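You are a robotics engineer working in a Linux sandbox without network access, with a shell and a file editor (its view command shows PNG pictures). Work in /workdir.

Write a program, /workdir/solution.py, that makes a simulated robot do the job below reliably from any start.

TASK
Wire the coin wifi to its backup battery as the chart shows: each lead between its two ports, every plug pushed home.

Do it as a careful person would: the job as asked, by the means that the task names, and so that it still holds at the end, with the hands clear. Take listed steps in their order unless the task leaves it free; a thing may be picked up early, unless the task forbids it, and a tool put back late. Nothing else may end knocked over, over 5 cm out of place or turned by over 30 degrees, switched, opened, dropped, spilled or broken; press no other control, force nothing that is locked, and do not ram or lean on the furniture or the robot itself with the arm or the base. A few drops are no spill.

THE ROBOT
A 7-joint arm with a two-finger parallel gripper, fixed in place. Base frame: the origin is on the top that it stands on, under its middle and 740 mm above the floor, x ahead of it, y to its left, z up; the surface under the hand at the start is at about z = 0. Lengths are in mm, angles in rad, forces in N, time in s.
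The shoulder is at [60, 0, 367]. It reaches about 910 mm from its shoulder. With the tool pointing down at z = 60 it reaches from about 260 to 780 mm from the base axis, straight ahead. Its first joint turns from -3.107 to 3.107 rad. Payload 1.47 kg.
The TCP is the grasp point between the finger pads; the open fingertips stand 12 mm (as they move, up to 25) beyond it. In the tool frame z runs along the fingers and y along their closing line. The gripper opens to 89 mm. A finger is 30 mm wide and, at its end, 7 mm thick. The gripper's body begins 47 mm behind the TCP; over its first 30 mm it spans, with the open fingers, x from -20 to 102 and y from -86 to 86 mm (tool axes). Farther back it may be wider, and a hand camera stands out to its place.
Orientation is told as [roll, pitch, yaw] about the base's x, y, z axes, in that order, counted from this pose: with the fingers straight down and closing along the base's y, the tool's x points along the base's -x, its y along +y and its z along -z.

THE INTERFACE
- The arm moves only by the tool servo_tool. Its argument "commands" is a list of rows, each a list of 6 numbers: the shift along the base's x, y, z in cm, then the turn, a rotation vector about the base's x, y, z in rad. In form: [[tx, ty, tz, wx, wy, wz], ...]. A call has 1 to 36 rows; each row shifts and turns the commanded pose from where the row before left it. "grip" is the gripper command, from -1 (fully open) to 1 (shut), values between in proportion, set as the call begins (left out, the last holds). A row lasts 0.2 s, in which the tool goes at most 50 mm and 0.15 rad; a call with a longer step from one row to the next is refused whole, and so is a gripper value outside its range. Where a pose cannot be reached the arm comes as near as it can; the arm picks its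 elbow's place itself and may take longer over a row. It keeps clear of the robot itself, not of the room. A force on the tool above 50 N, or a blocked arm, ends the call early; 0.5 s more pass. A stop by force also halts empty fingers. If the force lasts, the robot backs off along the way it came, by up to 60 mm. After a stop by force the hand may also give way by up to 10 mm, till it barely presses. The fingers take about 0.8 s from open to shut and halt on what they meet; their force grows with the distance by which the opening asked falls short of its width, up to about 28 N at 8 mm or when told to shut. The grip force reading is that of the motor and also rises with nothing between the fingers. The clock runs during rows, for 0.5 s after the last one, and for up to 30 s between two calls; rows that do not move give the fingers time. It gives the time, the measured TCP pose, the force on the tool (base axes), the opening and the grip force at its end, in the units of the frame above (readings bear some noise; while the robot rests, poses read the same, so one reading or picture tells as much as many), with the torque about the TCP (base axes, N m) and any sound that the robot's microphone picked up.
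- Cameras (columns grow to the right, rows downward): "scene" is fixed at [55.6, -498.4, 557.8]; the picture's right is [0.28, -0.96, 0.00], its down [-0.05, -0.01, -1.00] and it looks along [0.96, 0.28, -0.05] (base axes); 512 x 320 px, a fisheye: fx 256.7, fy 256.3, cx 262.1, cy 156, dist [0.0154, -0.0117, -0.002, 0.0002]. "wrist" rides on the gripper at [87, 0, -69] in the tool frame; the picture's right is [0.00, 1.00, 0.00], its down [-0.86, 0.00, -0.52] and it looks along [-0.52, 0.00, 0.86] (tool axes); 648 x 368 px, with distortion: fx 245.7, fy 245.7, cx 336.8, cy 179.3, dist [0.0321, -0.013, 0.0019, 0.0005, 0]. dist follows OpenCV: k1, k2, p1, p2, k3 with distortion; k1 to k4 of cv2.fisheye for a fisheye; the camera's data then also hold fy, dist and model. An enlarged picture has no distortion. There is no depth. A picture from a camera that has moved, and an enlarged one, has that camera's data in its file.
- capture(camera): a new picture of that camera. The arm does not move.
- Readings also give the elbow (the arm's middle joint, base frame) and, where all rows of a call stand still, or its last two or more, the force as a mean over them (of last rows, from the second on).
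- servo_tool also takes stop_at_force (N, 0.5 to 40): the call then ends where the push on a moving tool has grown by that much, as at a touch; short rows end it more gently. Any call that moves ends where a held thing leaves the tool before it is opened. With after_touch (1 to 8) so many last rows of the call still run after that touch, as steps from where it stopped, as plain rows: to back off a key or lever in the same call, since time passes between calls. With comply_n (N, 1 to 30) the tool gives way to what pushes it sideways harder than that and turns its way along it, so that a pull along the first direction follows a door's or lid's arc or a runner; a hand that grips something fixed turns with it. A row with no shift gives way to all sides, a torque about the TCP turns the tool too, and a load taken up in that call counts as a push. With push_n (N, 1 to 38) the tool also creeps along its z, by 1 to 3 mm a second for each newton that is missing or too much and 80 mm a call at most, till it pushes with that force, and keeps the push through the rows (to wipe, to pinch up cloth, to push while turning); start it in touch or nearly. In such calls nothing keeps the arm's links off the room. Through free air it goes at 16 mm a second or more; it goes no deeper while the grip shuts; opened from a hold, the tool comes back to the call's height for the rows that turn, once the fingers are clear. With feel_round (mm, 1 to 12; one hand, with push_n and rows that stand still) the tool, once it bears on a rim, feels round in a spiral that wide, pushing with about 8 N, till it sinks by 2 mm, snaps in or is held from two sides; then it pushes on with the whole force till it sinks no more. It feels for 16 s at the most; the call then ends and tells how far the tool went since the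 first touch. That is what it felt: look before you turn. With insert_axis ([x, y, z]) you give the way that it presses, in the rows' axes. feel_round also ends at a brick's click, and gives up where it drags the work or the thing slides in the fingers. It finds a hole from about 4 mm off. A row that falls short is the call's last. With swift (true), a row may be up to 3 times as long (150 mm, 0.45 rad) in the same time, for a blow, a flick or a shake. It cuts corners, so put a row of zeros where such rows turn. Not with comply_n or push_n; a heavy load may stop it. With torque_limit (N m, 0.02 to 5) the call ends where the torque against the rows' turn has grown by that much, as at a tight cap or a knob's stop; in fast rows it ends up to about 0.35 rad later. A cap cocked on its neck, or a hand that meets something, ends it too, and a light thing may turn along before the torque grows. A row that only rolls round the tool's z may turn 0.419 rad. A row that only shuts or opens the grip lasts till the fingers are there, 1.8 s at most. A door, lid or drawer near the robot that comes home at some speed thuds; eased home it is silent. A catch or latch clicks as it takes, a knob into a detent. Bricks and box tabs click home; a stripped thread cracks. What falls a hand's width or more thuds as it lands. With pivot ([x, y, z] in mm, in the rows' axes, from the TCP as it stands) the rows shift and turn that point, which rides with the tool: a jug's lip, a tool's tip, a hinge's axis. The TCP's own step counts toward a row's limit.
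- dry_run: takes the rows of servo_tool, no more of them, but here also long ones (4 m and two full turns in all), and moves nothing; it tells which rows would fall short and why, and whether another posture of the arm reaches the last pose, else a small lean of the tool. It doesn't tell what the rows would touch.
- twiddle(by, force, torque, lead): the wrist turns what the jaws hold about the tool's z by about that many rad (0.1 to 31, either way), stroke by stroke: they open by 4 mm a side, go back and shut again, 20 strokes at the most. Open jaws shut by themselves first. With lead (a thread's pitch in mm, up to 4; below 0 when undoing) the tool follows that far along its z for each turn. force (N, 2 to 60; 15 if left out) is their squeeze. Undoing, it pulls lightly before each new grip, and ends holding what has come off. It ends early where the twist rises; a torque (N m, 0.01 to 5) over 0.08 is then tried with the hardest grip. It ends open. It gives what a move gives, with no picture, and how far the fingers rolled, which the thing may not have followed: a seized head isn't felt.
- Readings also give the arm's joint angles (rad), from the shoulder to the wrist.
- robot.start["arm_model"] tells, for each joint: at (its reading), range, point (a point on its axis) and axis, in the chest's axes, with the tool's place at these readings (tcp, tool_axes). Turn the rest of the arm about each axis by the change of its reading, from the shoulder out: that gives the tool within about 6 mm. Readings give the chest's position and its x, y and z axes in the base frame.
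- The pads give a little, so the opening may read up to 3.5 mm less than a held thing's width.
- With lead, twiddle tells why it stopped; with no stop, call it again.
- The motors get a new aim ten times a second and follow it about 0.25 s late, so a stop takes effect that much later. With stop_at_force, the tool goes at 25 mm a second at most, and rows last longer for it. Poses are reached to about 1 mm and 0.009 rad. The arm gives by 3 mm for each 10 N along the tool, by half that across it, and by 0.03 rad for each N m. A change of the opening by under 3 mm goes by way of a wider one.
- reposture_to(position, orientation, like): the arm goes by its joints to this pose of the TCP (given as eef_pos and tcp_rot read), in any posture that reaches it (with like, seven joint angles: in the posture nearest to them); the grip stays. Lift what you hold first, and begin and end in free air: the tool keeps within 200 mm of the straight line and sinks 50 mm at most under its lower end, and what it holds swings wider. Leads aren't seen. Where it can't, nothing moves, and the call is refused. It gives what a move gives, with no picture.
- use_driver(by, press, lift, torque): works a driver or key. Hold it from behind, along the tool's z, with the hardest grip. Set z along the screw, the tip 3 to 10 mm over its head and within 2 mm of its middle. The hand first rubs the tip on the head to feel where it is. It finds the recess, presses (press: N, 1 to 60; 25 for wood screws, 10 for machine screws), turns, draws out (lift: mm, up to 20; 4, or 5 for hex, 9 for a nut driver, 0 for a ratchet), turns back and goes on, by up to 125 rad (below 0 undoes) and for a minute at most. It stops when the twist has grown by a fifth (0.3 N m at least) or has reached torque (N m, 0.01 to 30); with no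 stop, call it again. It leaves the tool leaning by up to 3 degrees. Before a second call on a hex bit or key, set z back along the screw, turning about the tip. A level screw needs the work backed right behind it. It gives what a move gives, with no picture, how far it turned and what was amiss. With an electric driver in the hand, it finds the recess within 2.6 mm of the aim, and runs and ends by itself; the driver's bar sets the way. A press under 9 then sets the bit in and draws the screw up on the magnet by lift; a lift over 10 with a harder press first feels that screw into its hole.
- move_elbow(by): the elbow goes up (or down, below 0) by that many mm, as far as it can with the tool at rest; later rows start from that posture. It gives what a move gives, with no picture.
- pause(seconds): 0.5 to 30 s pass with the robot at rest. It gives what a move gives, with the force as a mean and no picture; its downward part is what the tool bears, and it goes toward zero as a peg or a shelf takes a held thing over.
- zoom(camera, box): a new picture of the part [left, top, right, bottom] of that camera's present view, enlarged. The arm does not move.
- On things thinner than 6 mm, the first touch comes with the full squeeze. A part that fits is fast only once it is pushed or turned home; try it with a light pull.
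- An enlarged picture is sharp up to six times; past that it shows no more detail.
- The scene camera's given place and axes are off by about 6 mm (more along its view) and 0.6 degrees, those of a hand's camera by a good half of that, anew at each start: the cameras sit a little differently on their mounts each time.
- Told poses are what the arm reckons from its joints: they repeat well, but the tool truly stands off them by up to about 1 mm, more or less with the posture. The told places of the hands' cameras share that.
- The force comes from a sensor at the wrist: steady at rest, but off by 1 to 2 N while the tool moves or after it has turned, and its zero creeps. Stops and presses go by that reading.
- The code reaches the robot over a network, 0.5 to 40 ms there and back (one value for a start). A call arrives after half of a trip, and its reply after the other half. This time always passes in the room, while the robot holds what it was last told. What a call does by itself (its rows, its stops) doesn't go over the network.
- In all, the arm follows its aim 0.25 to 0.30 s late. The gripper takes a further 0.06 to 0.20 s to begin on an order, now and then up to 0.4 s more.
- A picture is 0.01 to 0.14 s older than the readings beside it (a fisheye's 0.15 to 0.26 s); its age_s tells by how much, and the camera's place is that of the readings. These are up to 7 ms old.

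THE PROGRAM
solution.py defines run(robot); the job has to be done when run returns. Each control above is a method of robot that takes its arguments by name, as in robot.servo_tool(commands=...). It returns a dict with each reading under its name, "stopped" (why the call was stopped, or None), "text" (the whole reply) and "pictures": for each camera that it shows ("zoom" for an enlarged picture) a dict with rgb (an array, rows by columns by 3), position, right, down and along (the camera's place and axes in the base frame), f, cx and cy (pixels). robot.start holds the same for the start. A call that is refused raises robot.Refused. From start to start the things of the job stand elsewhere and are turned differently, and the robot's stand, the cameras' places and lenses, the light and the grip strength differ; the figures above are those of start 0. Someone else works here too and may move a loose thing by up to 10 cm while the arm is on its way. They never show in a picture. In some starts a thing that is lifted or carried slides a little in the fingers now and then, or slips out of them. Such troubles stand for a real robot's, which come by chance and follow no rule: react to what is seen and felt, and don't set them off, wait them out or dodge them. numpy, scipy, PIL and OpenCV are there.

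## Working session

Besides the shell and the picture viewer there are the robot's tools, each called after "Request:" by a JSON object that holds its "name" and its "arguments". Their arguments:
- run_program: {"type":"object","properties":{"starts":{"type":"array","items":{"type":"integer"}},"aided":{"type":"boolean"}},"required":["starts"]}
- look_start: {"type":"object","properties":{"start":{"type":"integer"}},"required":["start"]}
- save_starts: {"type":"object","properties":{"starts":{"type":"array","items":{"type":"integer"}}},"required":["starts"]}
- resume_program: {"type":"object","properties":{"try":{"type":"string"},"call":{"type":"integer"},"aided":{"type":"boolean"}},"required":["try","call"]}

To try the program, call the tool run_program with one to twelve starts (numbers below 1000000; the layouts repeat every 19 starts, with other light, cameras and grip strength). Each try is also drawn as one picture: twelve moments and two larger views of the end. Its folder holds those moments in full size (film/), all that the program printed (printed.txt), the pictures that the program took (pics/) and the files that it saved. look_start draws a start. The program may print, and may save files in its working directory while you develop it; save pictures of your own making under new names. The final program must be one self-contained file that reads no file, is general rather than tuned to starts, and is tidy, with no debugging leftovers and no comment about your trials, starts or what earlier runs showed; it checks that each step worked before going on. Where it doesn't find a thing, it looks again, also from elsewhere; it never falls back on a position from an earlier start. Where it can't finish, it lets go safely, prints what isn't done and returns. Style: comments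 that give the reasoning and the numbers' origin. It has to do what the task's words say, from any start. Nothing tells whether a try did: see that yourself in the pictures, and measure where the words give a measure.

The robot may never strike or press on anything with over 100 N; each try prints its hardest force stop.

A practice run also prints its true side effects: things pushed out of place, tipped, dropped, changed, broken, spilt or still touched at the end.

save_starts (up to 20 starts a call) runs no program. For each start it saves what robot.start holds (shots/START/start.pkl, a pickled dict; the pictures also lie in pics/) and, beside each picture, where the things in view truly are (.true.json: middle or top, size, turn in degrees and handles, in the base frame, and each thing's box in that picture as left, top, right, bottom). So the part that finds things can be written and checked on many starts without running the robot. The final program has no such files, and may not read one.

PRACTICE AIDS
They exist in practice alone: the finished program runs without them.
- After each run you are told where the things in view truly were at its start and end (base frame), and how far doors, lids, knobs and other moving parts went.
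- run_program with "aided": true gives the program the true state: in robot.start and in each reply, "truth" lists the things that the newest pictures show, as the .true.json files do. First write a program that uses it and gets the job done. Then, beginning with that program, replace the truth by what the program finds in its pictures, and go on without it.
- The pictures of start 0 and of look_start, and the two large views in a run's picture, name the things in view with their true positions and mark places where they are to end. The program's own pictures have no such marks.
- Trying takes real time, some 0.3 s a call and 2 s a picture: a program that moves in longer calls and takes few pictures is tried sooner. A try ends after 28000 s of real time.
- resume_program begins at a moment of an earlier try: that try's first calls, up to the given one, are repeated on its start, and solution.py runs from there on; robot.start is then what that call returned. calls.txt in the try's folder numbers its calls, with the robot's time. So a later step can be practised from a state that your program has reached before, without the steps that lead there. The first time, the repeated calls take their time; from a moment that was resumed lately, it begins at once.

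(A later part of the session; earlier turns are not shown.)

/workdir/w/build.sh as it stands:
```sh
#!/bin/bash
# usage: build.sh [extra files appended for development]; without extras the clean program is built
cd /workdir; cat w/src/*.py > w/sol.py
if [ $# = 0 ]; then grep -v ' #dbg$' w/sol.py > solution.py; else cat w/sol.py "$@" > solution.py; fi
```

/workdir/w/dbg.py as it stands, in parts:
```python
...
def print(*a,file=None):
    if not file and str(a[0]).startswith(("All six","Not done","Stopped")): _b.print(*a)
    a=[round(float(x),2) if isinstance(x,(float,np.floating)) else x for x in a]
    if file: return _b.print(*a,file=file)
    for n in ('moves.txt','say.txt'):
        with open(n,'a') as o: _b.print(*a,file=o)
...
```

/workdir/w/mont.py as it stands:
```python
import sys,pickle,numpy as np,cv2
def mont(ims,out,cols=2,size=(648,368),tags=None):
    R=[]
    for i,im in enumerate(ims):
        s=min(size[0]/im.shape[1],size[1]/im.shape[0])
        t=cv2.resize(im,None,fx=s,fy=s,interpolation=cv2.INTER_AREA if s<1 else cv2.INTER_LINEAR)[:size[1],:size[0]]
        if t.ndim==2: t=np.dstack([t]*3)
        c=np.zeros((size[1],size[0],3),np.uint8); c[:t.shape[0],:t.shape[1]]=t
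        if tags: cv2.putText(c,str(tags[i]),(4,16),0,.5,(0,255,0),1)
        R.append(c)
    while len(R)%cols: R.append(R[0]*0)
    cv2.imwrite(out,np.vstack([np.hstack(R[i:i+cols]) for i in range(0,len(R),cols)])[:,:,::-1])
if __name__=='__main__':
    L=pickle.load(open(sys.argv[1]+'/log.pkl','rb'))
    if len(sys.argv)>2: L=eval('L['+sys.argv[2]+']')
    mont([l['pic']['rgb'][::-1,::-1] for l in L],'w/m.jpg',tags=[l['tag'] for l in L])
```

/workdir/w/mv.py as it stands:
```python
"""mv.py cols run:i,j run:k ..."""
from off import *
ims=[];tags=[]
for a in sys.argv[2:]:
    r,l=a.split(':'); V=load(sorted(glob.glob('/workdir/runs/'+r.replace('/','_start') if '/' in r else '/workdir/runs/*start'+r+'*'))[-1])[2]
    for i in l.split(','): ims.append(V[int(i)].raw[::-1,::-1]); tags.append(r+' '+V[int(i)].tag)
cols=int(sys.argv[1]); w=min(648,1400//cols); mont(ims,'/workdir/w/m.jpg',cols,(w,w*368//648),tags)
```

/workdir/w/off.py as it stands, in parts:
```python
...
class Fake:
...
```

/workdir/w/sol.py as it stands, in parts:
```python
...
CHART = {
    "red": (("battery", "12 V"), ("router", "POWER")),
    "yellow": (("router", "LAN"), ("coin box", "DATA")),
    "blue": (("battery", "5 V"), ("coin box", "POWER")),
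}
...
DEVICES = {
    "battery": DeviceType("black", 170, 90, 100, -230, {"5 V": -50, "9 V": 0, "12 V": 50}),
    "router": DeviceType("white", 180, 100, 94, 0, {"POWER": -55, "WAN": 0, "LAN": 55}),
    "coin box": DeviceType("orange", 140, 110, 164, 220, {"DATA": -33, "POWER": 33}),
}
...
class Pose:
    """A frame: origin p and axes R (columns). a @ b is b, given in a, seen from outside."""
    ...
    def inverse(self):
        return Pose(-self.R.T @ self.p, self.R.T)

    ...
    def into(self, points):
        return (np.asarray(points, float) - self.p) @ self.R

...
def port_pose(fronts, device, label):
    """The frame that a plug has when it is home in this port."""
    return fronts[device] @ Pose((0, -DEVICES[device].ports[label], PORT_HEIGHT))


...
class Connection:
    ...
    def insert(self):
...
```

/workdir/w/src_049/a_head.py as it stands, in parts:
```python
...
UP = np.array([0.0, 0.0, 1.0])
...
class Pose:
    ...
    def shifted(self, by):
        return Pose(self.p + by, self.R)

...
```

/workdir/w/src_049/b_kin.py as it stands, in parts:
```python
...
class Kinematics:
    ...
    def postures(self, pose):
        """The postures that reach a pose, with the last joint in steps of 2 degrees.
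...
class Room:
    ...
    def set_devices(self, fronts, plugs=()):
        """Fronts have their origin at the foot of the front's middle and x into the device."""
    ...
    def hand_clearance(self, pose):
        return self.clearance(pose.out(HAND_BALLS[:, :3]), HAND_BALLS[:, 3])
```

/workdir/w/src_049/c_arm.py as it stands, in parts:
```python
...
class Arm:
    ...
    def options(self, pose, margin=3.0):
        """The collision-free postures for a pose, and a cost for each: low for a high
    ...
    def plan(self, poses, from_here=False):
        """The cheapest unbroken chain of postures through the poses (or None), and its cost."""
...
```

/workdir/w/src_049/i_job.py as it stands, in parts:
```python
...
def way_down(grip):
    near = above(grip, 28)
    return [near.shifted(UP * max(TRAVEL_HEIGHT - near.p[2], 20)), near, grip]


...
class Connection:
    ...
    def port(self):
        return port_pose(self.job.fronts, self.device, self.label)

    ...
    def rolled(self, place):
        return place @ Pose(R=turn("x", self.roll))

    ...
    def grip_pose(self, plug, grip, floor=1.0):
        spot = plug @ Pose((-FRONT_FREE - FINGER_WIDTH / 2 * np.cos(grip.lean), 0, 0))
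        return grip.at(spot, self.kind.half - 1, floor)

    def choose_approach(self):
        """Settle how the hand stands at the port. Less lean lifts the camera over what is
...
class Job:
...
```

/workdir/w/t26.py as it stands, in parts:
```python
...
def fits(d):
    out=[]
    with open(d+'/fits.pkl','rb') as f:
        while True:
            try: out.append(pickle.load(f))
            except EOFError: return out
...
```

```bash
cd /workdir; cat > w/inport.py <<'E'
import re,glob,sys
import numpy as np
rows=[]
for f in sorted(glob.glob('/workdir/runs/0[3-9]*/say.txt')):
    for l in open(f):
        m=re.match(r'in port (.*?) ([\d.]+) \[\s*(\S+)\s+(\S+)\s+(\S+)\s*\]',l)
        if m and float(m[2])>0.6: rows.append((float(m[3]),m[1],f.split('/')[-2]))
x=np.array([r[0] for r in rows])
print(len(x),np.percentile(x,[1,2,5,10,50,90,99]))
for r in sorted(rows)[:45]: print(r)
E
python3 w/inport.py; grep -n "note\|robot\." w/src/d_view.py; sed -n '/wire -0.44/,/wire -0.04/p' runs/049_start9558/moves.txt | (cd w; ./brief.sh) | head -30 | cut -c1-220
```

```text
593 [-1.892  -1.168  -0.61   -0.34    0.18    0.588   0.9208]
(-6.4, 'red lead to battery 12 V', '030_start4036')
(-5.4, 'blue lead to battery 5 V', '049_start9558')
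(-5.35, 'blue lead to battery 5 V', '049_start9558')
(-5.14, 'blue lead to battery 5 V', '049_start9558')
(-2.22, 'red lead to router POWER', '035_start7601')
(-2.03, 'red lead to battery 12 V', '045_start9545')
(-1.88, 'red lead to battery 12 V', '049_start9583')
(-1.71, 'red lead to battery 12 V', '045_start9507')
(-1.47, 'blue lead to coin box POWER', '038_start9514')
(-1.39, 'blue lead to coin box POWER', '049_start9552')
(-1.24, 'blue lead to coin box POWER', '038_start9516')
(-1.21, 'red lead to battery 12 V', '034_start5023')
(-1.16, 'blue lead to coin box POWER', '045_start9545')
(-1.16, 'blue lead to coin box POWER', '049_start9558')
(-1.11, 'yellow lead to coin box DATA', '049_start9553')
(-0.87, 'blue lead to coin box POWER', '038_start9507')
(-0.85, 'blue lead to coin box POWER', '045_start9564')
(-0.83, 'blue lead to coin box POWER', '049_start9583')
(-0.82, 'blue lead to coin box POWER', '038_start9516')
(-0.78, 'blue lead to battery 5 V', '038_start9513')
(-0.74, 'blue lead to coin box POWER', '046_start9503')
(-0.7, 'red lead to battery 12 V', '038_start9516')
(-0.66, 'blue lead to coin box POWER', '038_start9507')
(-0.64, 'blue lead to coin box POWER', '036_start7600')
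(-0.63, 'red lead to battery 12 V', '045_start9525')
(-0.62, 'red lead to battery 12 V', '038_start9513')
(-0.62, 'yellow lead to coin box DATA', '045_start9525')
(-0.61, 'blue lead to coin box POWER', '038_start9507')
(-0.61, 'blue lead to coin box POWER', '045_start9507')
(-0.61, 'red lead to battery 12 V', '034_start4035')
(-0.61, 'red lead to battery 12 V', '038_start9509')
(-0.6, 'blue lead to battery 5 V', '038_start9526')
(-0.6, 'red lead to router POWER', '034_start4034')
(-0.57, 'blue lead to coin box POWER', '049_start9529')
(-0.57, 'blue lead to coin box POWER', '049_start9565')
(-0.55, 'blue lead to battery 5 V', '038_start9506')
(-0.55, 'yellow lead to coin box DATA', '038_start9514')
(-0.53, 'red lead to router POWER', '035_start7609')
(-0.52, 'red lead to battery 12 V', '036_start7607')
(-0.51, 'red lead to router POWER', '049_start9528')
(-0.51, 'yellow lead to coin box DATA', '046_start9512')
(-0.48, 'red lead to router POWER', '034_start5023')
(-0.48, 'yellow lead to coin box DATA', '045_start9507')
(-0.47, 'blue lead to battery 5 V', '036_start7602')
(-0.47, 'yellow lead to coin box DATA', '036_start7600')
108:        self.first = View(self, arm.robot.start["pictures"]["wrist"], arm.pose, arm.gap)
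113:        picture = self.arm.robot.capture(camera="wrist")["pictures"]["wrist"]
125:        picture = self.arm.robot.zoom(camera="wrist", box=box)["pictures"]["zoom"]
wire -0.44 0.05 3.3
slide<pull_wire [619.2,329.2,37.4] [0.004,-0.347,-0.382] force=[0.1,-0.3,-0.3] g=3.3 joint =[0.62,0.944,-0.049,1.567,-0.541,0.49,-1.702]
slide<tow {'stop_at_force': 5.0} in row 4: the force on the tool changed by as much as was asked; the comman [617.1,439.5,36.1] [0.0,-0.346,-0.38] force=[-2.2,-1.5,0.6] g=3.3 joint =[0.731,1.173,0.012,1.115,-0.478,0.754,
towed 3.3
set_gap<release {'grip': 0.4157303370786517} [619.4,439.7,37.1] [0.0,-0.346,-0.38] force=[-0.1,0.0,0.2] g=25.9 joint =[0.73,1.18,0.014,1.101,-0.476,0.761,-1.696]
slide<release [607.4,444.2,70.4] [0.002,-0.346,-0.38] force=[0.0,0.1,0.6] g=25.9 joint =[0.742,1.079,0.023,1.189,-0.48,0.78,-1.682]
slide<tow {'stop_at_force': 3} [607.6,443.4,139.6] [0.0,-0.346,-0.38] force=[-0.7,0.1,-0.2] g=25.9 joint =[0.73,0.944,0.049,1.225,-0.466,0.876,-1.723]
swing<travel [ 0.32 0.73 0.04 1.05 0.07 1.37 -1.68] [675.4,236.1,309.9] [0.003,0.09,-1.131] force=[1.6,-0.8,0.4] g=25.9 joint =[0.293,0.724,0.073,1.058,0.044,1.367,-1.672]
settle<look [675.6,236.5,309.4] [0.002,0.091,-1.14] force=[1.9,0.0,0.5] g=25.9 joint =[0.295,0.726,0.072,1.056,0.045,1.367,-1.663]
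VIEW 89 look_over_table<work_on
swing<travel [ 0.31 -0.4 0.36 2.47 0.25 1. -1.05] [331.3,247.4,309.6] [-0.002,0.092,-1.571] force=[3.2,-0.4,1.3] g=25.9 joint =[0.326,-0.394,0.347,2.471,0.244,1.002,-1.045]
settle<look [331.7,247.7,309.8] [-0.003,0.091,-1.571] force=[3.4,-0.5,1.2] g=25.9 joint =[0.326,-0.391,0.347,2.468,0.243,1.004,-1.045]
VIEW 90 look_over_table<work_on
swing<travel [ 0.37 0.91 0. 0.83 -0.05 1.33 -2.58] [723.4,246.6,285.4] [-0.002,-0.084,-0.173] force=[-1.5,-0.1,-0.8] g=25.9 joint =[0.358,0.913,0.026,0.819,-0.068,1.339,-2.581]
settle<look [723.1,247.0,285.5] [-0.002,-0.085,-0.175] force=[-1.3,-0.4,-0.5] g=25.9 joint =[0.36,0.911,0.026,0.824,-0.068,1.337,-2.58]
VIEW 91 look_over_table<work_on
swing<travel [ 0.68 -0.14 0.2 2.3 0.06 1.06 0.24] [302.7,310.1,286.3] [0.0,-0.082,-2.533] force=[5.5,-0.2,1.9] g=25.9 joint =[0.696,-0.147,0.192,2.306,0.058,1.061,0.246]
settle<look [303.0,310.1,286.2] [0.0,-0.084,-2.533] force=[5.1,-0.1,1.9] g=25.9 joint =[0.696,-0.145,0.192,2.304,0.058,1.061,0.246]
VIEW 92 look_over_table<work_on
swing<travel [ 0.67 0.64 0.04 1.21 0.04 1.23 -0.87] [552.5,436.5,308.4] [0.0,0.091,-1.571] force=[3.0,-0.1,1.1] g=25.9 joint =[0.658,0.641,0.068,1.213,0.03,1.23,-0.867]
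settle<look [552.1,436.8,309.2] [0.002,0.092,-1.573] force=[3.2,-0.6,1.4] g=25.9 joint =[0.658,0.637,0.068,1.218,0.03,1.227,-0.866]
VIEW 93 look_over_table<work_on
== blue lead to battery 5 V 1
swing<travel [ 0.41 0.88 -0.03 1.14 -0.03 1.07 -2.3 ] [699.9,255.0,187.8] [0.0,-0.068,-0.431] force=[-0.1,-0.4,0.0] g=25.9 joint =[0.403,0.885,-0.014,1.14,-0.044,1.072,-2.297]
settle<zoom [699.4,255.0,188.3] [0.0,-0.068,-0.431] force=[-0.1,-0.8,-0.2] g=25.9 joint =[0.403,0.881,-0.014,1.145,-0.044,1.07,-2.297]
VIEW 94 zoom_on<look_at_plug
top 1.0 [-0.43 0.13 0.05]
hemmed False covered True chain False [-62.91 222.13 6.55] 26.39
cover True False False
move by wire 156 Grip(lean=(0.3490658503988659), roll=(0.0), flip=False) [-62.91 222.13 6.55] [-147.59 74.72 6.5 ] 
```

```bash
cd /workdir/w; cat off.py | head -40; python3 - <<'E'
import pickle
def load(f):
    o=open(f,'rb');L=[]
    while True:
        try: L.append(pickle.load(o))
        except EOFError: return L
V=load('/workdir/runs/049_start9552/views.pkl')
for v in V[-7:]:
    print(v['tag'])
print(V[-6]['truth'])
E
```

```text
import sys,pickle,time,glob,json; sys.path.insert(0,'/workdir/w')
from sol import *
from mont import mont
np.set_printoptions(suppress=True,precision=2,linewidth=170)
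class Fake:
    def __init__(s,start): s.start=start
def setup(s):
    arm=Arm(Fake(pickle.load(open(f'/workdir/shots/{s%19}/start.pkl','rb')))); return arm,Eye(arm)
def draw_pts(im,v,P,col=(0,255,0),r=1):
    for p in v.project(P).reshape(-1,2): cv2.circle(im,tuple(int(x) for x in (p*16).round()),r*16,col,-1,cv2.LINE_AA,4)
def draw_dev(v,fronts):
    im=(v.raw*(0.6+0.4*v.unhidden[...,None])).astype(np.uint8)
    for n,k in DEVICES.items():
        C=grid([0,k.depth],[-k.width/2,k.width/2],[0,k.height]); P=v.project(fronts[n].out(C)).round().astype(int)
        for i in range(8):
            for b in (1,2,4):
                if not i&b: cv2.line(im,tuple(map(int,P[i])),tuple(map(int,P[i|b])),(0,255,0),1)
    return im
def load(run):
    if not str(run).startswith('/'): run=glob.glob(f'/workdir/runs/{int(run):03d}_*')[0]
    s=int(run.split('start')[-1].split('_')[0]); arm,eye=setup(s); V=[]
    with open(run+'/views.pkl','rb') as f:
        while True:
            try: e=pickle.load(f)
            except EOFError: break
            v=View(eye,e['pic'],Pose(*e['tool']),e['gap']); v.tag=e['tag']; v.e=e; V.append(v)
    e=V[-1].e; eye.first=V[0]; eye.mount=V[0].tool.inverse()@V[0].told
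    eye.mount_error=Pose(*e['err']); eye.gains=e['gains']
    fronts={n:Pose(p,R)@Pose([-h[0],0,-h[2]]) for n,(p,R,h) in zip(DEVICES,e['boxes'][arm.room.fixed:])}
    if fronts: arm.room.set_devices(fronts)
    return arm,eye,V,fronts
def cal(s):
    arm,eye,V,fronts=load(f'/workdir/runs/007_start{s}'); V=[v for v in V if 'run<<' in v.tag]
    for search in (40,8):
        S=[x for v in V for d in DEVICES for x in sight_ports(v,fronts,d,search)]; m=adjust(eye,fronts,S)
    arm.room.set_devices(fronts)
    return arm,eye,V,fronts
def rect(v,P): return np.dstack([v.sample(v.raw[...,c].astype(np.float32),P) for c in range(3)]).astype(np.uint8)
def draw_plug(v,colour,pose,im=None,col=(0,255,0)):
    im=v.raw.copy() if im is None else im
76 line_up<insert
77 zoom_on<look_at_port
78 zoom_on<look_at_port
79 zoom_on<look_at_port
80 zoom_on<look_at_port
81 zoom_on<look_at_port
82 zoom_on<look_at_port
[{'name': 'red lead', 'centre': [421.0, -106.0, 26.0], 'corners': [[441.0, -11.0, 50.0], [358.0, -92.0, 12.0], [408.0, -160.0, 9.0], [530.0, -100.0, 50.0]], 'top_z': 50.0}, {'name': 'red plug', 'centre': [457.0, 4.0, 50.0], 'size': [13.0, 13.0, 48.0], 'yaw': -45.0, 'tilt': 90, 'foot_top_z': [43.0, 57.0]}, {'name': 'red plug', 'centre': [545.0, -85.0, 50.0], 'size': [13.0, 13.0, 48.0], 'yaw': 135.0, 'tilt': 90, 'foot_top_z': [43.0, 57.0]}, {'name': 'yellow lead', 'centre': [600.0, -275.0, 26.0], 'corners': [[608.0, -178.0, 50.0], [538.0, -263.0, 8.0], [618.0, -331.0, 22.0], [701.0, -271.0, 50.0]], 'top_z': 50.0}, {'name': 'yellow plug', 'centre': [624.0, -161.0, 50.0], 'size': [15.0, 15.0, 51.0], 'yaw': -45.0, 'tilt': 90, 'foot_top_z': [42.0, 58.0]}, {'name': 'yellow plug', 'centre': [717.0, -255.0, 50.0], 'size': [15.0, 15.0, 51.0], 'yaw': 135.0, 'tilt': 90, 'foot_top_z': [42.0, 58.0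]}, {'name': 'blue lead', 'centre': [497.0, -189.0, 16.0], 'corners': [[371.0, 59.0, 50.0], [341.0, -15.0, 26.0], [711.0, -339.0, 36.0], [747.0, -319.0, 47.0]], 'top_z': 50.0}, {'name': 'blue plug', 'centre': [386.0, 75.0, 50.0], 'size': [13.0, 13.0, 48.0], 'yaw': -45.0, 'tilt': 90, 'foot_top_z': [43.0, 57.0]}, {'name': 'blue plug', 'centre': [762.0, -303.0, 49.0], 'size': [13.0, 13.0, 48.0], 'yaw': 135.0, 'tilt': 94, 'foot_top_z': [39.0, 58.0]}, {'name': 'wiring chart', 'centre': [845.0, -32.0, 175.0], 'size': [420.0, 140.0, 349.0], 'yaw': -58.0, 'tilt': 0, 'foot_top_z': [0.0, 349.0]}]
```

```bash
cd /workdir/w; cat > seat.py <<'E'
import pickle,glob,sys,re
sys.path.insert(0,'/workdir/w')
from sol import *
np.set_printoptions(suppress=True,precision=1,linewidth=170)
def load(f):
    o=open(f,'rb');L=[]
    while True:
        try: e=pickle.load(o); e.pop('pic',None); L.append(e)
        except EOFError: return L
out=[]
for run in sorted(sum((glob.glob(f'/workdir/runs/{r}_*') for r in sys.argv[1:]),[])):
    try: V=load(run+'/views.pkl')
    except Exception as x: continue
    e=V[-1]
    fronts={n:Pose(p,R)@Pose([-h[0],0,-h[2]]) for n,(p,R,h) in zip(DEVICES,e['boxes'][4:])}
    hist={}
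    for i,v in enumerate(V):
        for t in v['truth'] or []:
            if t['name'].endswith('plug'):
                c=t['name'].split()[0]
                for dev,lab in CHART[c]:
                    P=port_pose(fronts,dev,lab); d=P.into(t['centre'])
                    if np.linalg.norm(d-[-14,0,0])<12:
                        sk=(t['yaw']-np.degrees(P.heading)+45)%90-45
                        hist.setdefault((c,dev),[]).append((i,tuple(np.round(d,1)),t['tilt'],round(sk)))
    for k,h in hist.items():
        ch=[h[0]]+[b for a,b in zip(h,h[1:]) if a[1:]!=b[1:]]
        if any(abs(x[2]-90)>1 or abs(x[3])>1 for x in ch):
            print(run.split('/')[-1],k,' > '.join(f'{x[0]}:{np.array(x[1])} t{x[2]} s{x[3]}' for x in ch[-5:]))
E
python3 seat.py 049 046 045 038
```

```text
038_start9501 ('red', 'battery') 21:[-14.9  -1.2   1. ] t88 s0 > 25:[-14.9  -1.2   1. ] t89 s0 > 26:[-14.9  -1.2   0. ] t89 s0
038_start9501 ('blue', 'coin box') 96:[-14.3  -1.2   0. ] t92 s0 > 129:[-14.3  -1.2   0. ] t91 s0
038_start9506 ('yellow', 'router') 34:[-12.1   0.6  -1. ] t93 s0 > 38:[-12.1   0.6  -1. ] t92 s0
038_start9506 ('blue', 'battery') 61:[-14.2   0.7   1. ] t87 s0 > 67:[-14.2   0.7   1. ] t88 s1
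038_start9507 ('red', 'battery') 244:[-15.7   0.7   1. ] t87 s-2 > 247:[-15.7  -0.3  -2. ] t95 s0 > 248:[-15.7  -0.3  -1. ] t94 s0 > 252:[-15.7  -0.3  -1. ] t92 s-1 > 263:[-15.7  -0.3   0. ] t91 s-1
038_start9507 ('yellow', 'coin box') 63:[-13.8  -0.   -1. ] t92 s0 > 115:[-13.8   1.    0. ] t90 s-2 > 123:[-13.8  -0.    0. ] t90 s-2 > 145:[-13.8  -0.    0. ] t90 s-1
038_start9509 ('red', 'battery') 21:[-15.4   0.2   0. ] t91 s0 > 44:[-16.1   0.9  -1. ] t93 s0
038_start9509 ('blue', 'battery') 46:[-16.4  -0.1  -1. ] t92 s0 > 52:[-16.4  -0.1   0. ] t92 s0
038_start9514 ('red', 'battery') 25:[-15.    0.1   1. ] t88 s0 > 29:[-15.    0.1   0. ] t89 s0 > 36:[-15.7   0.8   0. ] t89 s0 > 59:[-15.7   0.8   0. ] t90 s0
038_start9514 ('blue', 'coin box') 69:[-17.8   1.    1. ] t88 s1 > 70:[-16.4   1.    0. ] t90 s1
038_start9516 ('red', 'router') 28:[-15.9  -0.6   1. ] t87 s1 > 41:[-15.9  -0.6   1. ] t88 s1
038_start9516 ('blue', 'coin box') 85:[-14.9  -0.6   0. ] t91 s0 > 142:[-15.9  -1.6   0. ] t90 s4 > 160:[-15.9  -0.6  -1. ] t94 s1 > 181:[-15.9  -0.6  -1. ] t93 s1
038_start9526 ('red', 'battery') 24:[-14.4   0.4   0. ] t89 s0 > 28:[-14.4   0.4   0. ] t90 s0 > 47:[-14.4  -0.6   0. ] t90 s2 > 60:[-14.4   0.4   0. ] t90 s1
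045_start9501 ('red', 'battery') 21:[-14.6  -1.    1. ] t88 s0 > 27:[-14.6  -1.    1. ] t89 s0 > 52:[-14.6  -1.    0. ] t89 s0
045_start9507 ('red', 'battery') 25:[-16.9   0.1   1. ] t87 s-3 > 29:[-16.9   0.1   1. ] t88 s-3 > 48:[-16.9  -0.9   0. ] t90 s1 > 52:[-16.9  -0.9   0. ] t90 s0 > 65:[-14.9  -0.9   0. ] t90 s0
045_start9507 ('yellow', 'coin box') 44:[-13.9  -0.5  -1. ] t92 s0
045_start9515 ('red', 'router') 27:[-15.1   0.1   0. ] t90 s0 > 94:[-16.5   1.5   0. ] t90 s-5 > 96:[-16.5   1.5   0. ] t90 s-4
045_start9515 ('yellow', 'coin box') 40:[-14.   -0.5  -1. ] t92 s0 > 100:[-14.   -0.5   0. ] t91 s0
045_start9515 ('blue', 'battery') 96:[-16.2   0.7  -1. ] t92 s0 > 106:[-15.4  -0.   -1. ] t92 s0
045_start9516 ('red', 'router') 28:[-15.   -0.6   1. ] t88 s1 > 41:[-15.   -0.6   0. ] t89 s1
045_start9520 ('red', 'battery') 24:[-14.    0.2   1. ] t87 s0 > 31:[-14.    0.2   1. ] t88 s0 > 58:[-14.    0.2   0. ] t89 s0
045_start9520 ('red', 'router') 33:[-14.6  -0.7   1. ] t88 s2 > 58:[-14.6   0.3   1. ] t88 s2 > 64:[-14.6   0.3   1. ] t88 s1
045_start9520 ('yellow', 'router') 39:[-12.5   0.3   1. ] t88 s1 > 43:[-12.5   0.3   1. ] t89 s1 > 45:[-12.5   0.3   0. ] t89 s1
045_start9520 ('blue', 'coin box') 64:[-13.4   0.2   1. ] t88 s0
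045_start9525 ('red', 'battery') 21:[-15.5  -0.2   1. ] t88 s0 > 27:[-15.5  -0.2   1. ] t89 s0 > 32:[-15.5  -0.2   0. ] t89 s0
045_start9525 ('yellow', 'coin box') 40:[-13.5   0.2  -1. ] t93 s0 > 72:[-13.5   0.2  -1. ] t92 s0
045_start9527 ('red', 'router') 31:[-16.5  -0.2  -1. ] t92 s0
045_start9545 ('red', 'battery') 25:[-15.3   0.7   1. ] t87 s-4 > 28:[-15.3   0.7   0. ] t89 s-2 > 35:[-15.3   0.7   0. ] t90 s-1 > 67:[-15.3   0.7   0. ] t90 s-2 > 80:[-13.3  -0.3   0. ] t90 s-1
046_start9500 ('red', 'battery') 18:[-14.6   1.3  -1. ] t92 s0
046_start9500 ('red', 'router') 24:[-14.3  -0.3  -1. ] t93 s0 > 29:[-14.3  -0.3   0. ] t90 s0 > 56:[-14.3  -0.3   0. ] t91 s0
046_start9503 ('red', 'router') 24:[-13.6   0.5   0. ] t92 s0
046_start9503 ('yellow', 'coin box') 40:[-11.7   0.2  -1. ] t92 s0 > 55:[-11.7   0.2   0. ] t92 s0
046_start9503 ('blue', 'coin box') 55:[-14.    0.5  -1. ] t92 s0
046_start9505 ('red', 'router') 31:[-15.7   0.    0. ] t92 s0 > 35:[-15.   -0.7   0. ] t92 s0
046_start9512 ('yellow', 'router') 31:[-11.7   0.5  -1. ] t92 s0 > 35:[-11.7   0.5   0. ] t91 s0
046_start9515 ('yellow', 'coin box') 40:[-13.7  -0.4  -1. ] t92 s0
046_start9534 ('yellow', 'coin box') 40:[-15.1   0.2  -1. ] t93 s0 > 60:[-15.1   0.2  -1. ] t92 s0
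046_start9539 ('red', 'router') 36:[-13.2   0.5   1. ] t87 s0
046_start9539 ('yellow', 'coin box') 48:[-11.    0.5   1. ] t88 s0 > 62:[-11.    0.5   1. ] t89 s0 > 70:[-11.    0.5   0. ] t89 s0
046_start9539 ('blue', 'battery') 64:[-12.6   0.7   1. ] t88 s0 > 68:[-12.6   0.7   1. ] t89 s0 > 70:[-12.6   0.7   0. ] t89 s1
049_start9528 ('red', 'router') 27:[-13.8   0.5   0. ] t90 s0 > 32:[-13.8   0.5  -1. ] t93 s0
049_start9528 ('yellow', 'router') 34:[-12.4   0.2  -1. ] t92 s0 > 38:[-11.7   0.9  -1. ] t92 s0 > 54:[-11.7   0.9   0. ] t91 s0
049_start9528 ('blue', 'battery') 50:[-13.5   0.6   1. ] t88 s1 > 56:[-13.5   0.6   1. ] t89 s1
049_start9532 ('blue', 'coin box') 65:[-13.    0.9   1. ] t88 s0
049_start9552 ('blue', 'coin box') 77:[-14.7   0.5  -1. ] t94 s0
049_start9553 ('yellow', 'coin box') 40:[-14.2   0.3  -1. ] t92 s0
049_start9558 ('red', 'battery') 27:[-15.6  -0.1   1. ] t88 s0 > 34:[-15.6  -0.1   0. ] t89 s0 > 104:[-15.6  -0.1   0. ] t90 s0
049_start9558 ('red', 'router') 36:[-16.5  -0.4   1. ] t87 s1 > 64:[-16.5  -0.4   1. ] t88 s1
049_start9558 ('blue', 'battery') 64:[-20.8  -2.1   1. ] t87 s4 > 68:[-20.8  -2.1   1. ] t88 s4 > 70:[-21.8  -2.1   1. ] t88 s4 > 105:[-15.8  -0.1   0. ] t91 s0
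049_start9558 ('blue', 'coin box') 70:[-14.9  -0.3   0. ] t90 s0 > 89:[-16.9   0.7   0. ] t91 s-4 > 103:[-16.9   0.7   0. ] t91 s-3
049_start9565 ('red', 'battery') 25:[-14.5  -0.5   0. ] t91 s0 > 65:[-15.5  -1.5   0. ] t89 s3 > 78:[-15.5  -1.5   0. ] t90 s3
049_start9565 ('red', 'router') 31:[-14.3  -0.5   0. ] t92 s0 > 78:[-14.3  -0.5   0. ] t91 s0
049_start9570 ('red', 'router') 28:[-14.5  -0.    0. ] t92 s0 > 53:[-14.5  -0.    0. ] t91 s0
049_start9583 ('red', 'battery') 32:[-16.6   1.7   0. ] t90 s-6 > 40:[-16.6   1.7   0. ] t90 s-4 > 42:[-16.6   0.7   0. ] t90 s-4 > 72:[-16.6   0.7   0. ] t91 s-3 > 85:[-15.6   0.7   0. ] t91 s-3
049_start9583 ('blue', 'battery') 74:[-14.5  -0.3  -1. ] t92 s0
```

```bash
cd /workdir/w; cat > t_again.py <<'E'
from off import *
import sys
for run in sys.argv[1:]:
    run='/workdir/runs/'+run
    s=int(run.split('start')[-1])
    o=open(run+'/views.pkl','rb')
    while True:
        try: e=pickle.load(o)
        except EOFError: break
    job=Job(Fake(pickle.load(open(f'/workdir/shots/{s%19}/start.pkl','rb')))); arm=job.arm
    job.fronts={n:Pose(p,R)@Pose([-h[0],0,-h[2]]) for n,(p,R,h) in zip(DEVICES,e['boxes'][4:])}
    for c in job.connections:
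        arm.room.set_devices(job.fronts,[k.port for k in job.connections if k is not c]); c.choose_approach()
        for out in (-1,-4,-6):
            plug=c.rolled(c.port@Pose((out,0,0)))
            pose=c.grip_pose(plug.shifted(-13*(out<-5)*UP),c.grip)
            W=way_down(pose)
            ch,cost=arm.plan(W)
            if not ch: print(run[-14:],s%19,c,np.degrees([c.grip.lean,c.roll]),out,[len(arm.options(p)[0]) for p in W],[round(arm.room.hand_clearance(p),1) for p in W],[len(arm.kin.postures(p)) for p in W])
E
./build.sh >/dev/null; python3 t_again.py $(cd ../runs; ls -d 049_* 046_*)
```

```text
approach red lead to battery 12 V [19.  0.] 11.55844348973118
approach red lead to router POWER [25.  0.] 6.641029358624121
approach yellow lead to router LAN [25.  0.] 3.9223412235828325
approach yellow lead to coin box DATA [25.  0.] 2.3974993687637185
approach blue lead to battery 5 V [14.  0.] 15.684236782344897
approach blue lead to coin box POWER [25.  0.] 2.5305149794188284
approach red lead to battery 12 V [25.  0.] 7.899427681780012
approach red lead to router POWER [25.  0.] 6.113708962253407
approach yellow lead to router LAN [25.  0.] 3.086350279972719
approach yellow lead to coin box DATA [25.  0.] 2.5402445725591005
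approach blue lead to battery 5 V [14.  0.] 13.556315904524386
approach blue lead to coin box POWER [25.  0.] 3.039913698907876
approach red lead to battery 12 V [25.  0.] 7.2238293417426185
approach red lead to router POWER [25.  0.] 5.05142547288216
approach yellow lead to router LAN [25.  0.] 3.3739273217003376
approach yellow lead to coin box DATA [25.  0.] 3.632563726541316
approach blue lead to battery 5 V [19.  0.] 11.259699815371754
approach blue lead to coin box POWER [25.  0.] 4.676926722483181
approach red lead to battery 12 V [25.  0.] 6.7404267966652425
approach red lead to router POWER [25.  0.] 4.295938651385905
approach yellow lead to router LAN [25.  0.] 2.4934668193596536
approach yellow lead to coin box DATA [25.  0.] 2.7771197891148245
approach blue lead to battery 5 V [19.  0.] 11.476373086715054
approach blue lead to coin box POWER [25.  0.] 3.86287146245368
approach red lead to battery 12 V [25.  0.] 8.940155533284145
approach red lead to router POWER [25.  0.] 3.126952920130937
approach yellow lead to router LAN [25.  0.] 2.3353902261769983
approach yellow lead to coin box DATA [25.  0.] 3.3839827115122327
approach blue lead to battery 5 V [25.  0.] 12.086612957343778
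approach blue lead to coin box POWER [25.  0.] 5.2239033687409036
approach red lead to battery 12 V [25.  0.] 6.796213539050556
approach red lead to router POWER [25.  0.] 4.304548856448831
approach yellow lead to router LAN [25.  0.] 2.544303922930194
approach yellow lead to coin box DATA [25.  0.] 2.8169349738377085
approach blue lead to battery 5 V [19.  0.] 11.295872588238606
approach blue lead to coin box POWER [25.  0.] 3.897532409277092
approach red lead to battery 12 V [25.  0.] 9.413571785856416
approach red lead to router POWER [25.  0.] 3.0627600673186217
approach yellow lead to router LAN [25.  0.] 2.1277713610313884
approach yellow lead to coin box DATA [25.  0.] 2.9260801417893902
approach blue lead to battery 5 V [14.  0.] 17.477060670363837
approach blue lead to coin box POWER [25.  0.] 4.53076261525789
approach red lead to battery 12 V [25.  0.] 6.119318145281678
approach red lead to router POWER [25.  0.] 2.555990182844896
approach yellow lead to router LAN [25.  0.] 2.3616810676896183
approach yellow lead to coin box DATA [25.  0.] 4.436223976014942
approach blue lead to battery 5 V [25.  0.] 9.850382225809872
approach blue lead to coin box POWER [ 25. -15.] 13.094564433831504
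approach red lead to battery 12 V [25.  0.] 6.718927060667184
approach red lead to router POWER [25.  0.] 4.258462723933022
approach yellow lead to router LAN [25.  0.] 2.5426898052117144
approach yellow lead to coin box DATA [25.  0.] 2.8311139467307775
approach blue lead to battery 5 V [19.  0.] 10.971985492886269
approach blue lead to coin box POWER [25.  0.] 3.9230902202063174
approach red lead to battery 12 V [25. 15.] 14.652860104927505
approach red lead to router POWER [25.  0.] 4.019046322449661
approach yellow lead to router LAN [25.  0.] 2.5827820169196936
approach yellow lead to coin box DATA [25.  0.] 2.225788282559442
approach blue lead to battery 5 V [14. 30.] 30.761876770782163
approach blue lead to coin box POWER [25.  0.] 2.327812728581498
approach red lead to battery 12 V [25. 15.] 11.569343653787632
approach red lead to router POWER [25.  0.] 3.180953980347865
approach yellow lead to router LAN [25.  0.] 2.1656684142528633
approach yellow lead to coin box DATA [25.  0.] 2.8499095055101225
approach blue lead to battery 5 V [14.  0.] 22.27083867716536
/046_start9544 6 blue lead to battery 5 V [14.  0.] -6 [88, 146, 0] [np.float64(12.1), np.float64(10.2), np.float64(-5.5)] [192, 275, 283]
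approach blue lead to coin box POWER [25.  0.] 4.254372613856674
approach red lead to battery 12 V [25.  0.] 5.91763802006571
approach red lead to router POWER [25.  0.] 4.520726683908894
approach yellow lead to router LAN [25.  0.] 2.6321753870308022
approach yellow lead to coin box DATA [25.  0.] 2.825660020580018
approach blue lead to battery 5 V [14.  0.] 10.588464270400934
approach blue lead to coin box POWER [25.  0.] 3.8505034401008773
approach red lead to battery 12 V [25.  0.] 6.7953044453137466
approach red lead to router POWER [25.  0.] 4.253745453625081
approach yellow lead to router LAN [25.  0.] 2.4830982053571264
approach yellow lead to coin box DATA [25.  0.] 2.7796936676155184
approach blue lead to battery 5 V [19.  0.] 11.533938496873459
approach blue lead to coin box POWER [25.  0.] 3.8738808945336185
approach red lead to battery 12 V [19.  0.] 11.481805931415957
approach red lead to router POWER [25.  0.] 6.605987066405585
approach yellow lead to router LAN [25.  0.] 3.9279824657129487
approach yellow lead to coin box DATA [25.  0.] 2.3866874835883847
approach blue lead to battery 5 V [14.  0.] 15.713605850641216
approach blue lead to coin box POWER [25.  0.] 2.497388256661944
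approach red lead to battery 12 V [25.  0.] 9.46621554054417
approach red lead to router POWER [25.  0.] 4.65996011466086
approach yellow lead to router LAN [25.  0.] 2.9865844449771632
approach yellow lead to coin box DATA [25.  0.] 3.139325463986431
approach blue lead to battery 5 V [14.  0.] 16.582488507119407
approach blue lead to coin box POWER [25.  0.] 4.084110738157397
approach red lead to battery 12 V [25.  0.] 9.321536848270647
approach red lead to router POWER [25.  0.] 3.0657250044940705
approach yellow lead to router LAN [25.  0.] 2.129767123266267
approach yellow lead to coin box DATA [25.  0.] 2.9256578822588617
approach blue lead to battery 5 V [14.  0.] 17.431208821003406
approach blue lead to coin box POWER [25.  0.] 4.527730797448888
approach red lead to battery 12 V [19.  0.] 11.140251433436083
approach red lead to router POWER [25.  0.] 6.747802652586705
approach yellow lead to router LAN [25.  0.] 4.045619820973116
approach yellow lead to coin box DATA [25.  0.] 2.48907794575661
approach blue lead to battery 5 V [14.  0.] 15.093999288497148
approach blue lead to coin box POWER [25.  0.] 2.558228528585322
approach red lead to battery 12 V [25.  0.] 9.578148776440617
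approach red lead to router POWER [25.  0.] 3.077272828489876
approach yellow lead to router LAN [25.  0.] 2.1291293160619893
approach yellow lead to coin box DATA [25.  0.] 2.9153321653503648
approach blue lead to battery 5 V [14.  0.] 17.520864132418783
approach blue lead to coin box POWER [25.  0.] 4.50401121215871
approach red lead to battery 12 V [25.  0.] 5.758602040232619
approach red lead to router POWER [25.  0.] 2.5629319224924956
approach yellow lead to router LAN [25.  0.] 2.3586213496838515
approach yellow lead to coin box DATA [25.  0.] 4.416048575649093
approach blue lead to battery 5 V [25.  0.] 9.871147460423925
approach blue lead to coin box POWER [ 25. -15.] 13.071380760299126
approach red lead to battery 12 V [25.  0.] 6.8711459347471475
approach red lead to router POWER [25.  0.] 4.266970663629374
approach yellow lead to router LAN [25.  0.] 2.536400196960619
approach yellow lead to coin box DATA [25.  0.] 2.8180647365987164
approach blue lead to battery 5 V [19.  0.] 11.529643681933065
approach blue lead to coin box POWER [25.  0.] 3.9063406834229264
approach red lead to battery 12 V [25. 15.] 14.583913434616477
approach red lead to router POWER [25.  0.] 3.9934351321242447
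approach yellow lead to router LAN [25.  0.] 2.5729889387521325
approach yellow lead to coin box DATA [25.  0.] 2.226509840979495
approach blue lead to battery 5 V [14. 30.] 30.65837922131995
approach blue lead to coin box POWER [25.  0.] 2.33790358131573
approach red lead to battery 12 V [25.  0.] 5.843906279766317
approach red lead to router POWER [25.  0.] 4.5006922638206
approach yellow lead to router LAN [25.  0.] 2.6290450282972535
approach yellow lead to coin box DATA [25.  0.] 2.832283209419349
approach blue lead to battery 5 V [14.  0.] 10.406506467681378
approach blue lead to coin box POWER [25.  0.] 3.8649424100282896
approach red lead to battery 12 V [25.  0.] 9.367460165121136
approach red lead to router POWER [25.  0.] 3.072221719553204
approach yellow lead to router LAN [25.  0.] 2.13197289221419
approach yellow lead to coin box DATA [25.  0.] 2.9228192999474794
approach blue lead to battery 5 V [14.  0.] 17.429821653475955
approach blue lead to coin box POWER [25.  0.] 4.519594979459461
approach red lead to battery 12 V [25.  0.] 7.7713663239305335
approach red lead to router POWER [25.  0.] 2.533495317308952
approach yellow lead to router LAN [25.  0.] 2.1863781640615656
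approach yellow lead to coin box DATA [25.  0.] 3.8152369798913384
approach blue lead to battery 5 V [25.  0.] 14.804318457709384
approach blue lead to coin box POWER [25.  0.] 6.994905038464518
```

```bash
cd /workdir/w; cat build.sh; cat > t_again2.py <<'E'
from off import *
import sol
sol.print=lambda *a,**k:None
run='/workdir/runs/049_start9558'; s=9558
def L(f):
    o=open(f,'rb');R=[]
    while True:
        try: e=pickle.load(o); e.pop('pic',None); R.append(e)
        except EOFError: return R
e=L(run+'/views.pkl')[-1]
job=Job(Fake(pickle.load(open(f'/workdir/shots/{s%19}/start.pkl','rb')))); arm=job.arm
job.fronts={n:Pose(p,R)@Pose([-h[0],0,-h[2]]) for n,(p,R,h) in zip(DEVICES,e['boxes'][4:])}
c=job.connections[4]
arm.room.set_devices(job.fronts,[k.port for k in job.connections if k is not c]); c.choose_approach()
for f in L(run+'/fits.pkl'):
    if f['by']=='look_at_port' and f['colour']=='blue':
        plug=Pose(*f['pose']); rel=c.port.inverse()@plug
        if np.linalg.norm(rel.p)>20: continue
        print(rel.p,np.degrees(Rotation.from_matrix(rel.R).as_euler('xyz')))
        for P in (plug,c.rolled(Pose(plug.p,c.port.R))):
          for d in (0,13):
            W=way_down(c.grip_pose(P.shifted(-d*UP),c.grip))
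            print('  ',d,[len(arm.options(p)[0]) for p in W],[round(float(arm.room.hand_clearance(p)),1) for p in W],[len(arm.kin.postures(p)) for p in W],arm.plan(W)[1])
E
python3 t_again2.py
```

```text
#!/bin/bash
# usage: build.sh [extra files appended for development]; without extras the clean program is built
cd /workdir; cat w/src/*.py > w/sol.py
if [ $# = 0 ]; then grep -v ' #dbg$' w/sol.py > solution.py; else cat w/sol.py "$@" > solution.py; fi
[-5.4  -0.63 -0.37] [32.19 -1.7   3.2 ]
   0 [58, 57, 47] [7.3, 7.3, 8.4] [79, 75, 65] 7.127062832596737
   13 [58, 55, 0] [7.3, 7.3, -0.6] [79, 74, 63] inf
   0 [50, 49, 37] [9.7, 9.6, 9.6] [68, 68, 54] 7.568852444090245
   13 [50, 49, 34] [9.6, 9.6, 4.6] [67, 64, 50] 7.976854181280784
[-5.35 -0.61 -0.35] [32.26 -1.64  3.25]
   0 [59, 57, 47] [7.2, 7.2, 8.3] [78, 75, 65] 7.114455584491562
   13 [59, 55, 0] [7.2, 7.2, -0.7] [78, 75, 65] inf
   0 [50, 49, 37] [9.7, 9.6, 9.6] [68, 68, 54] 7.5697760791418025
   13 [50, 49, 34] [9.6, 9.6, 4.7] [67, 64, 50] 7.978051877966327
[-5.14 -0.61 -0.35] [32.27 -1.69  3.19]
   0 [59, 57, 47] [7.0, 7.0, 8.1] [78, 75, 64] 7.119521127040268
   13 [59, 55, 0] [7.0, 7.0, -0.7] [78, 75, 65] inf
   0 [50, 49, 37] [9.5, 9.4, 9.4] [68, 68, 54] 7.5666636021300135
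   13 [50, 49, 34] [9.4, 9.4, 4.7] [67, 64, 50] 7.974391135942125
[-0.38 -0.19 -0.11] [30.13 -0.34 -0.28]
   0 [50, 49, 37] [4.9, 4.8, 4.7] [67, 68, 53] 7.561743347805127
   13 [50, 49, 35] [4.8, 4.8, 4.7] [67, 68, 51] 7.963537714222115
   0 [52, 50, 39] [4.8, 4.6, 4.6] [72, 66, 52] 7.525419190843234
   13 [49, 47, 36] [4.6, 4.6, 4.6] [70, 67, 49] 7.9314159563946784
```

```bash
cd /workdir/w; grep -h "^held" ../runs/04[5-9]_*/say.txt ../runs/038*/say.txt | awk '{print $NF}' | sort -n | awk '{a[NR]=$1} END{print NR; for(i=1;i<=10;i++) printf a[i]" "; print ""; for(i=NR-9;i<=NR;i++) printf a[i]" "; print ""}'; grep -n "VIEW 6[0-5]" ../runs/049_start9558/moves.txt; python3 - <<'E'
import pickle
o=open('/workdir/runs/049_start9558/views.pkl','rb')
for i in range(66):
    e=pickle.load(o)
    if i>=62: print(e['tag'],[t for t in e['truth'] if t['name']=='blue plug'])
E
python3 mv.py 2 049/9558:62,63; sed -n '/^def fit_held_plug/,/^$/p' src/g_plug.py; sed -n '/^def fit_held_plug/,$p' src/g_plug.py
```

```text
290
-8.91 -8.08 -7.47 -7.41 -7.22 -6.66 -5.72 -4.59 -4.29 -4.25 
1.95 1.97 2.08 2.08 2.12 2.4 2.49 3.66 4.88 7.32 
338:VIEW 60 zoom_on<look_at_plug
345:VIEW 61 zoom_on<take
361:VIEW 62 measure_held<line_up
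364:VIEW 63 line_up<insert
389:VIEW 64 look_over_table<work_on
392:VIEW 65 look_over_table<work_on
62 measure_held<line_up [{'name': 'blue plug', 'centre': [830.0, 203.0, 80.0], 'size': [13.0, 13.0, 48.0], 'yaw': -180.0, 'tilt': 90, 'foot_top_z': [72.0, 89.0]}, {'name': 'blue plug', 'centre': [241.0, 321.0, 7.0], 'size': [13.0, 13.0, 48.0], 'yaw': -86.0, 'tilt': 90, 'foot_top_z': [0.0, 13.0]}]
63 line_up<insert [{'name': 'blue plug', 'centre': [830.0, 202.0, 51.0], 'size': [13.0, 13.0, 48.0], 'yaw': -180.0, 'tilt': 83, 'foot_top_z': [39.0, 62.0]}, {'name': 'blue plug', 'centre': [241.0, 321.0, 7.0], 'size': [13.0, 13.0, 48.0], 'yaw': -86.0, 'tilt': 90, 'foot_top_z': [0.0, 13.0]}]
64 look_over_table<work_on [{'name': 'blue plug', 'centre': [828.0, 179.0, 51.0], 'size': [13.0, 13.0, 48.0], 'yaw': -176.0, 'tilt': 87, 'foot_top_z': [41.0, 61.0]}, {'name': 'blue plug', 'centre': [241.0, 321.0, 7.0], 'size': [13.0, 13.0, 48.0], 'yaw': -86.0, 'tilt': 90, 'foot_top_z': [0.0, 13.0]}]
65 look_over_table<work_on [{'name': 'blue plug', 'centre': [828.0, 179.0, 51.0], 'size': [13.0, 13.0, 48.0], 'yaw': -176.0, 'tilt': 87, 'foot_top_z': [41.0, 61.0]}, {'name': 'blue plug', 'centre': [241.0, 321.0, 7.0], 'size': [13.0, 13.0, 48.0], 'yaw': -86.0, 'tilt': 90, 'foot_top_z': [0.0, 13.0]}]
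def fit_held_plug(view, colour, guess, spread):
    """Correct a held plug's pose from its two edges; None if they do not show.

def fit_held_plug(view, colour, guess, spread):
    """Correct a held plug's pose from its two edges; None if they do not show.

    Between the pads it can only slide (x, z) and pitch. The edges give two equations for
    these three, so the least change, in units of spread, is taken.
    """
    kind, spread, pose = PLUGS[colour], np.array(spread), guess
    corners = np.array([[0, 0, kind.half], [-kind.length, 0, -kind.half]])
    for _ in range(3):
        offsets = [held_edge(view, colour, pose, top) for top in (True, False)]
        if None in offsets:
            return None
        rays = corners - pose.into(view.camera.p)
        slope = -rays[:, 2] / rays[:, 0]
        effect = np.column_stack([slope, np.ones(2), slope * corners[:, 2] - corners[:, 0] + MIDDLE[0]])
        dx, dz, pitch = spread * np.linalg.lstsq(effect * spread, offsets, rcond=None)[0]
        pose = pose @ Pose(MIDDLE + (dx, 0, dz), turn("y", pitch)) @ Pose(-MIDDLE)
    return pose
```

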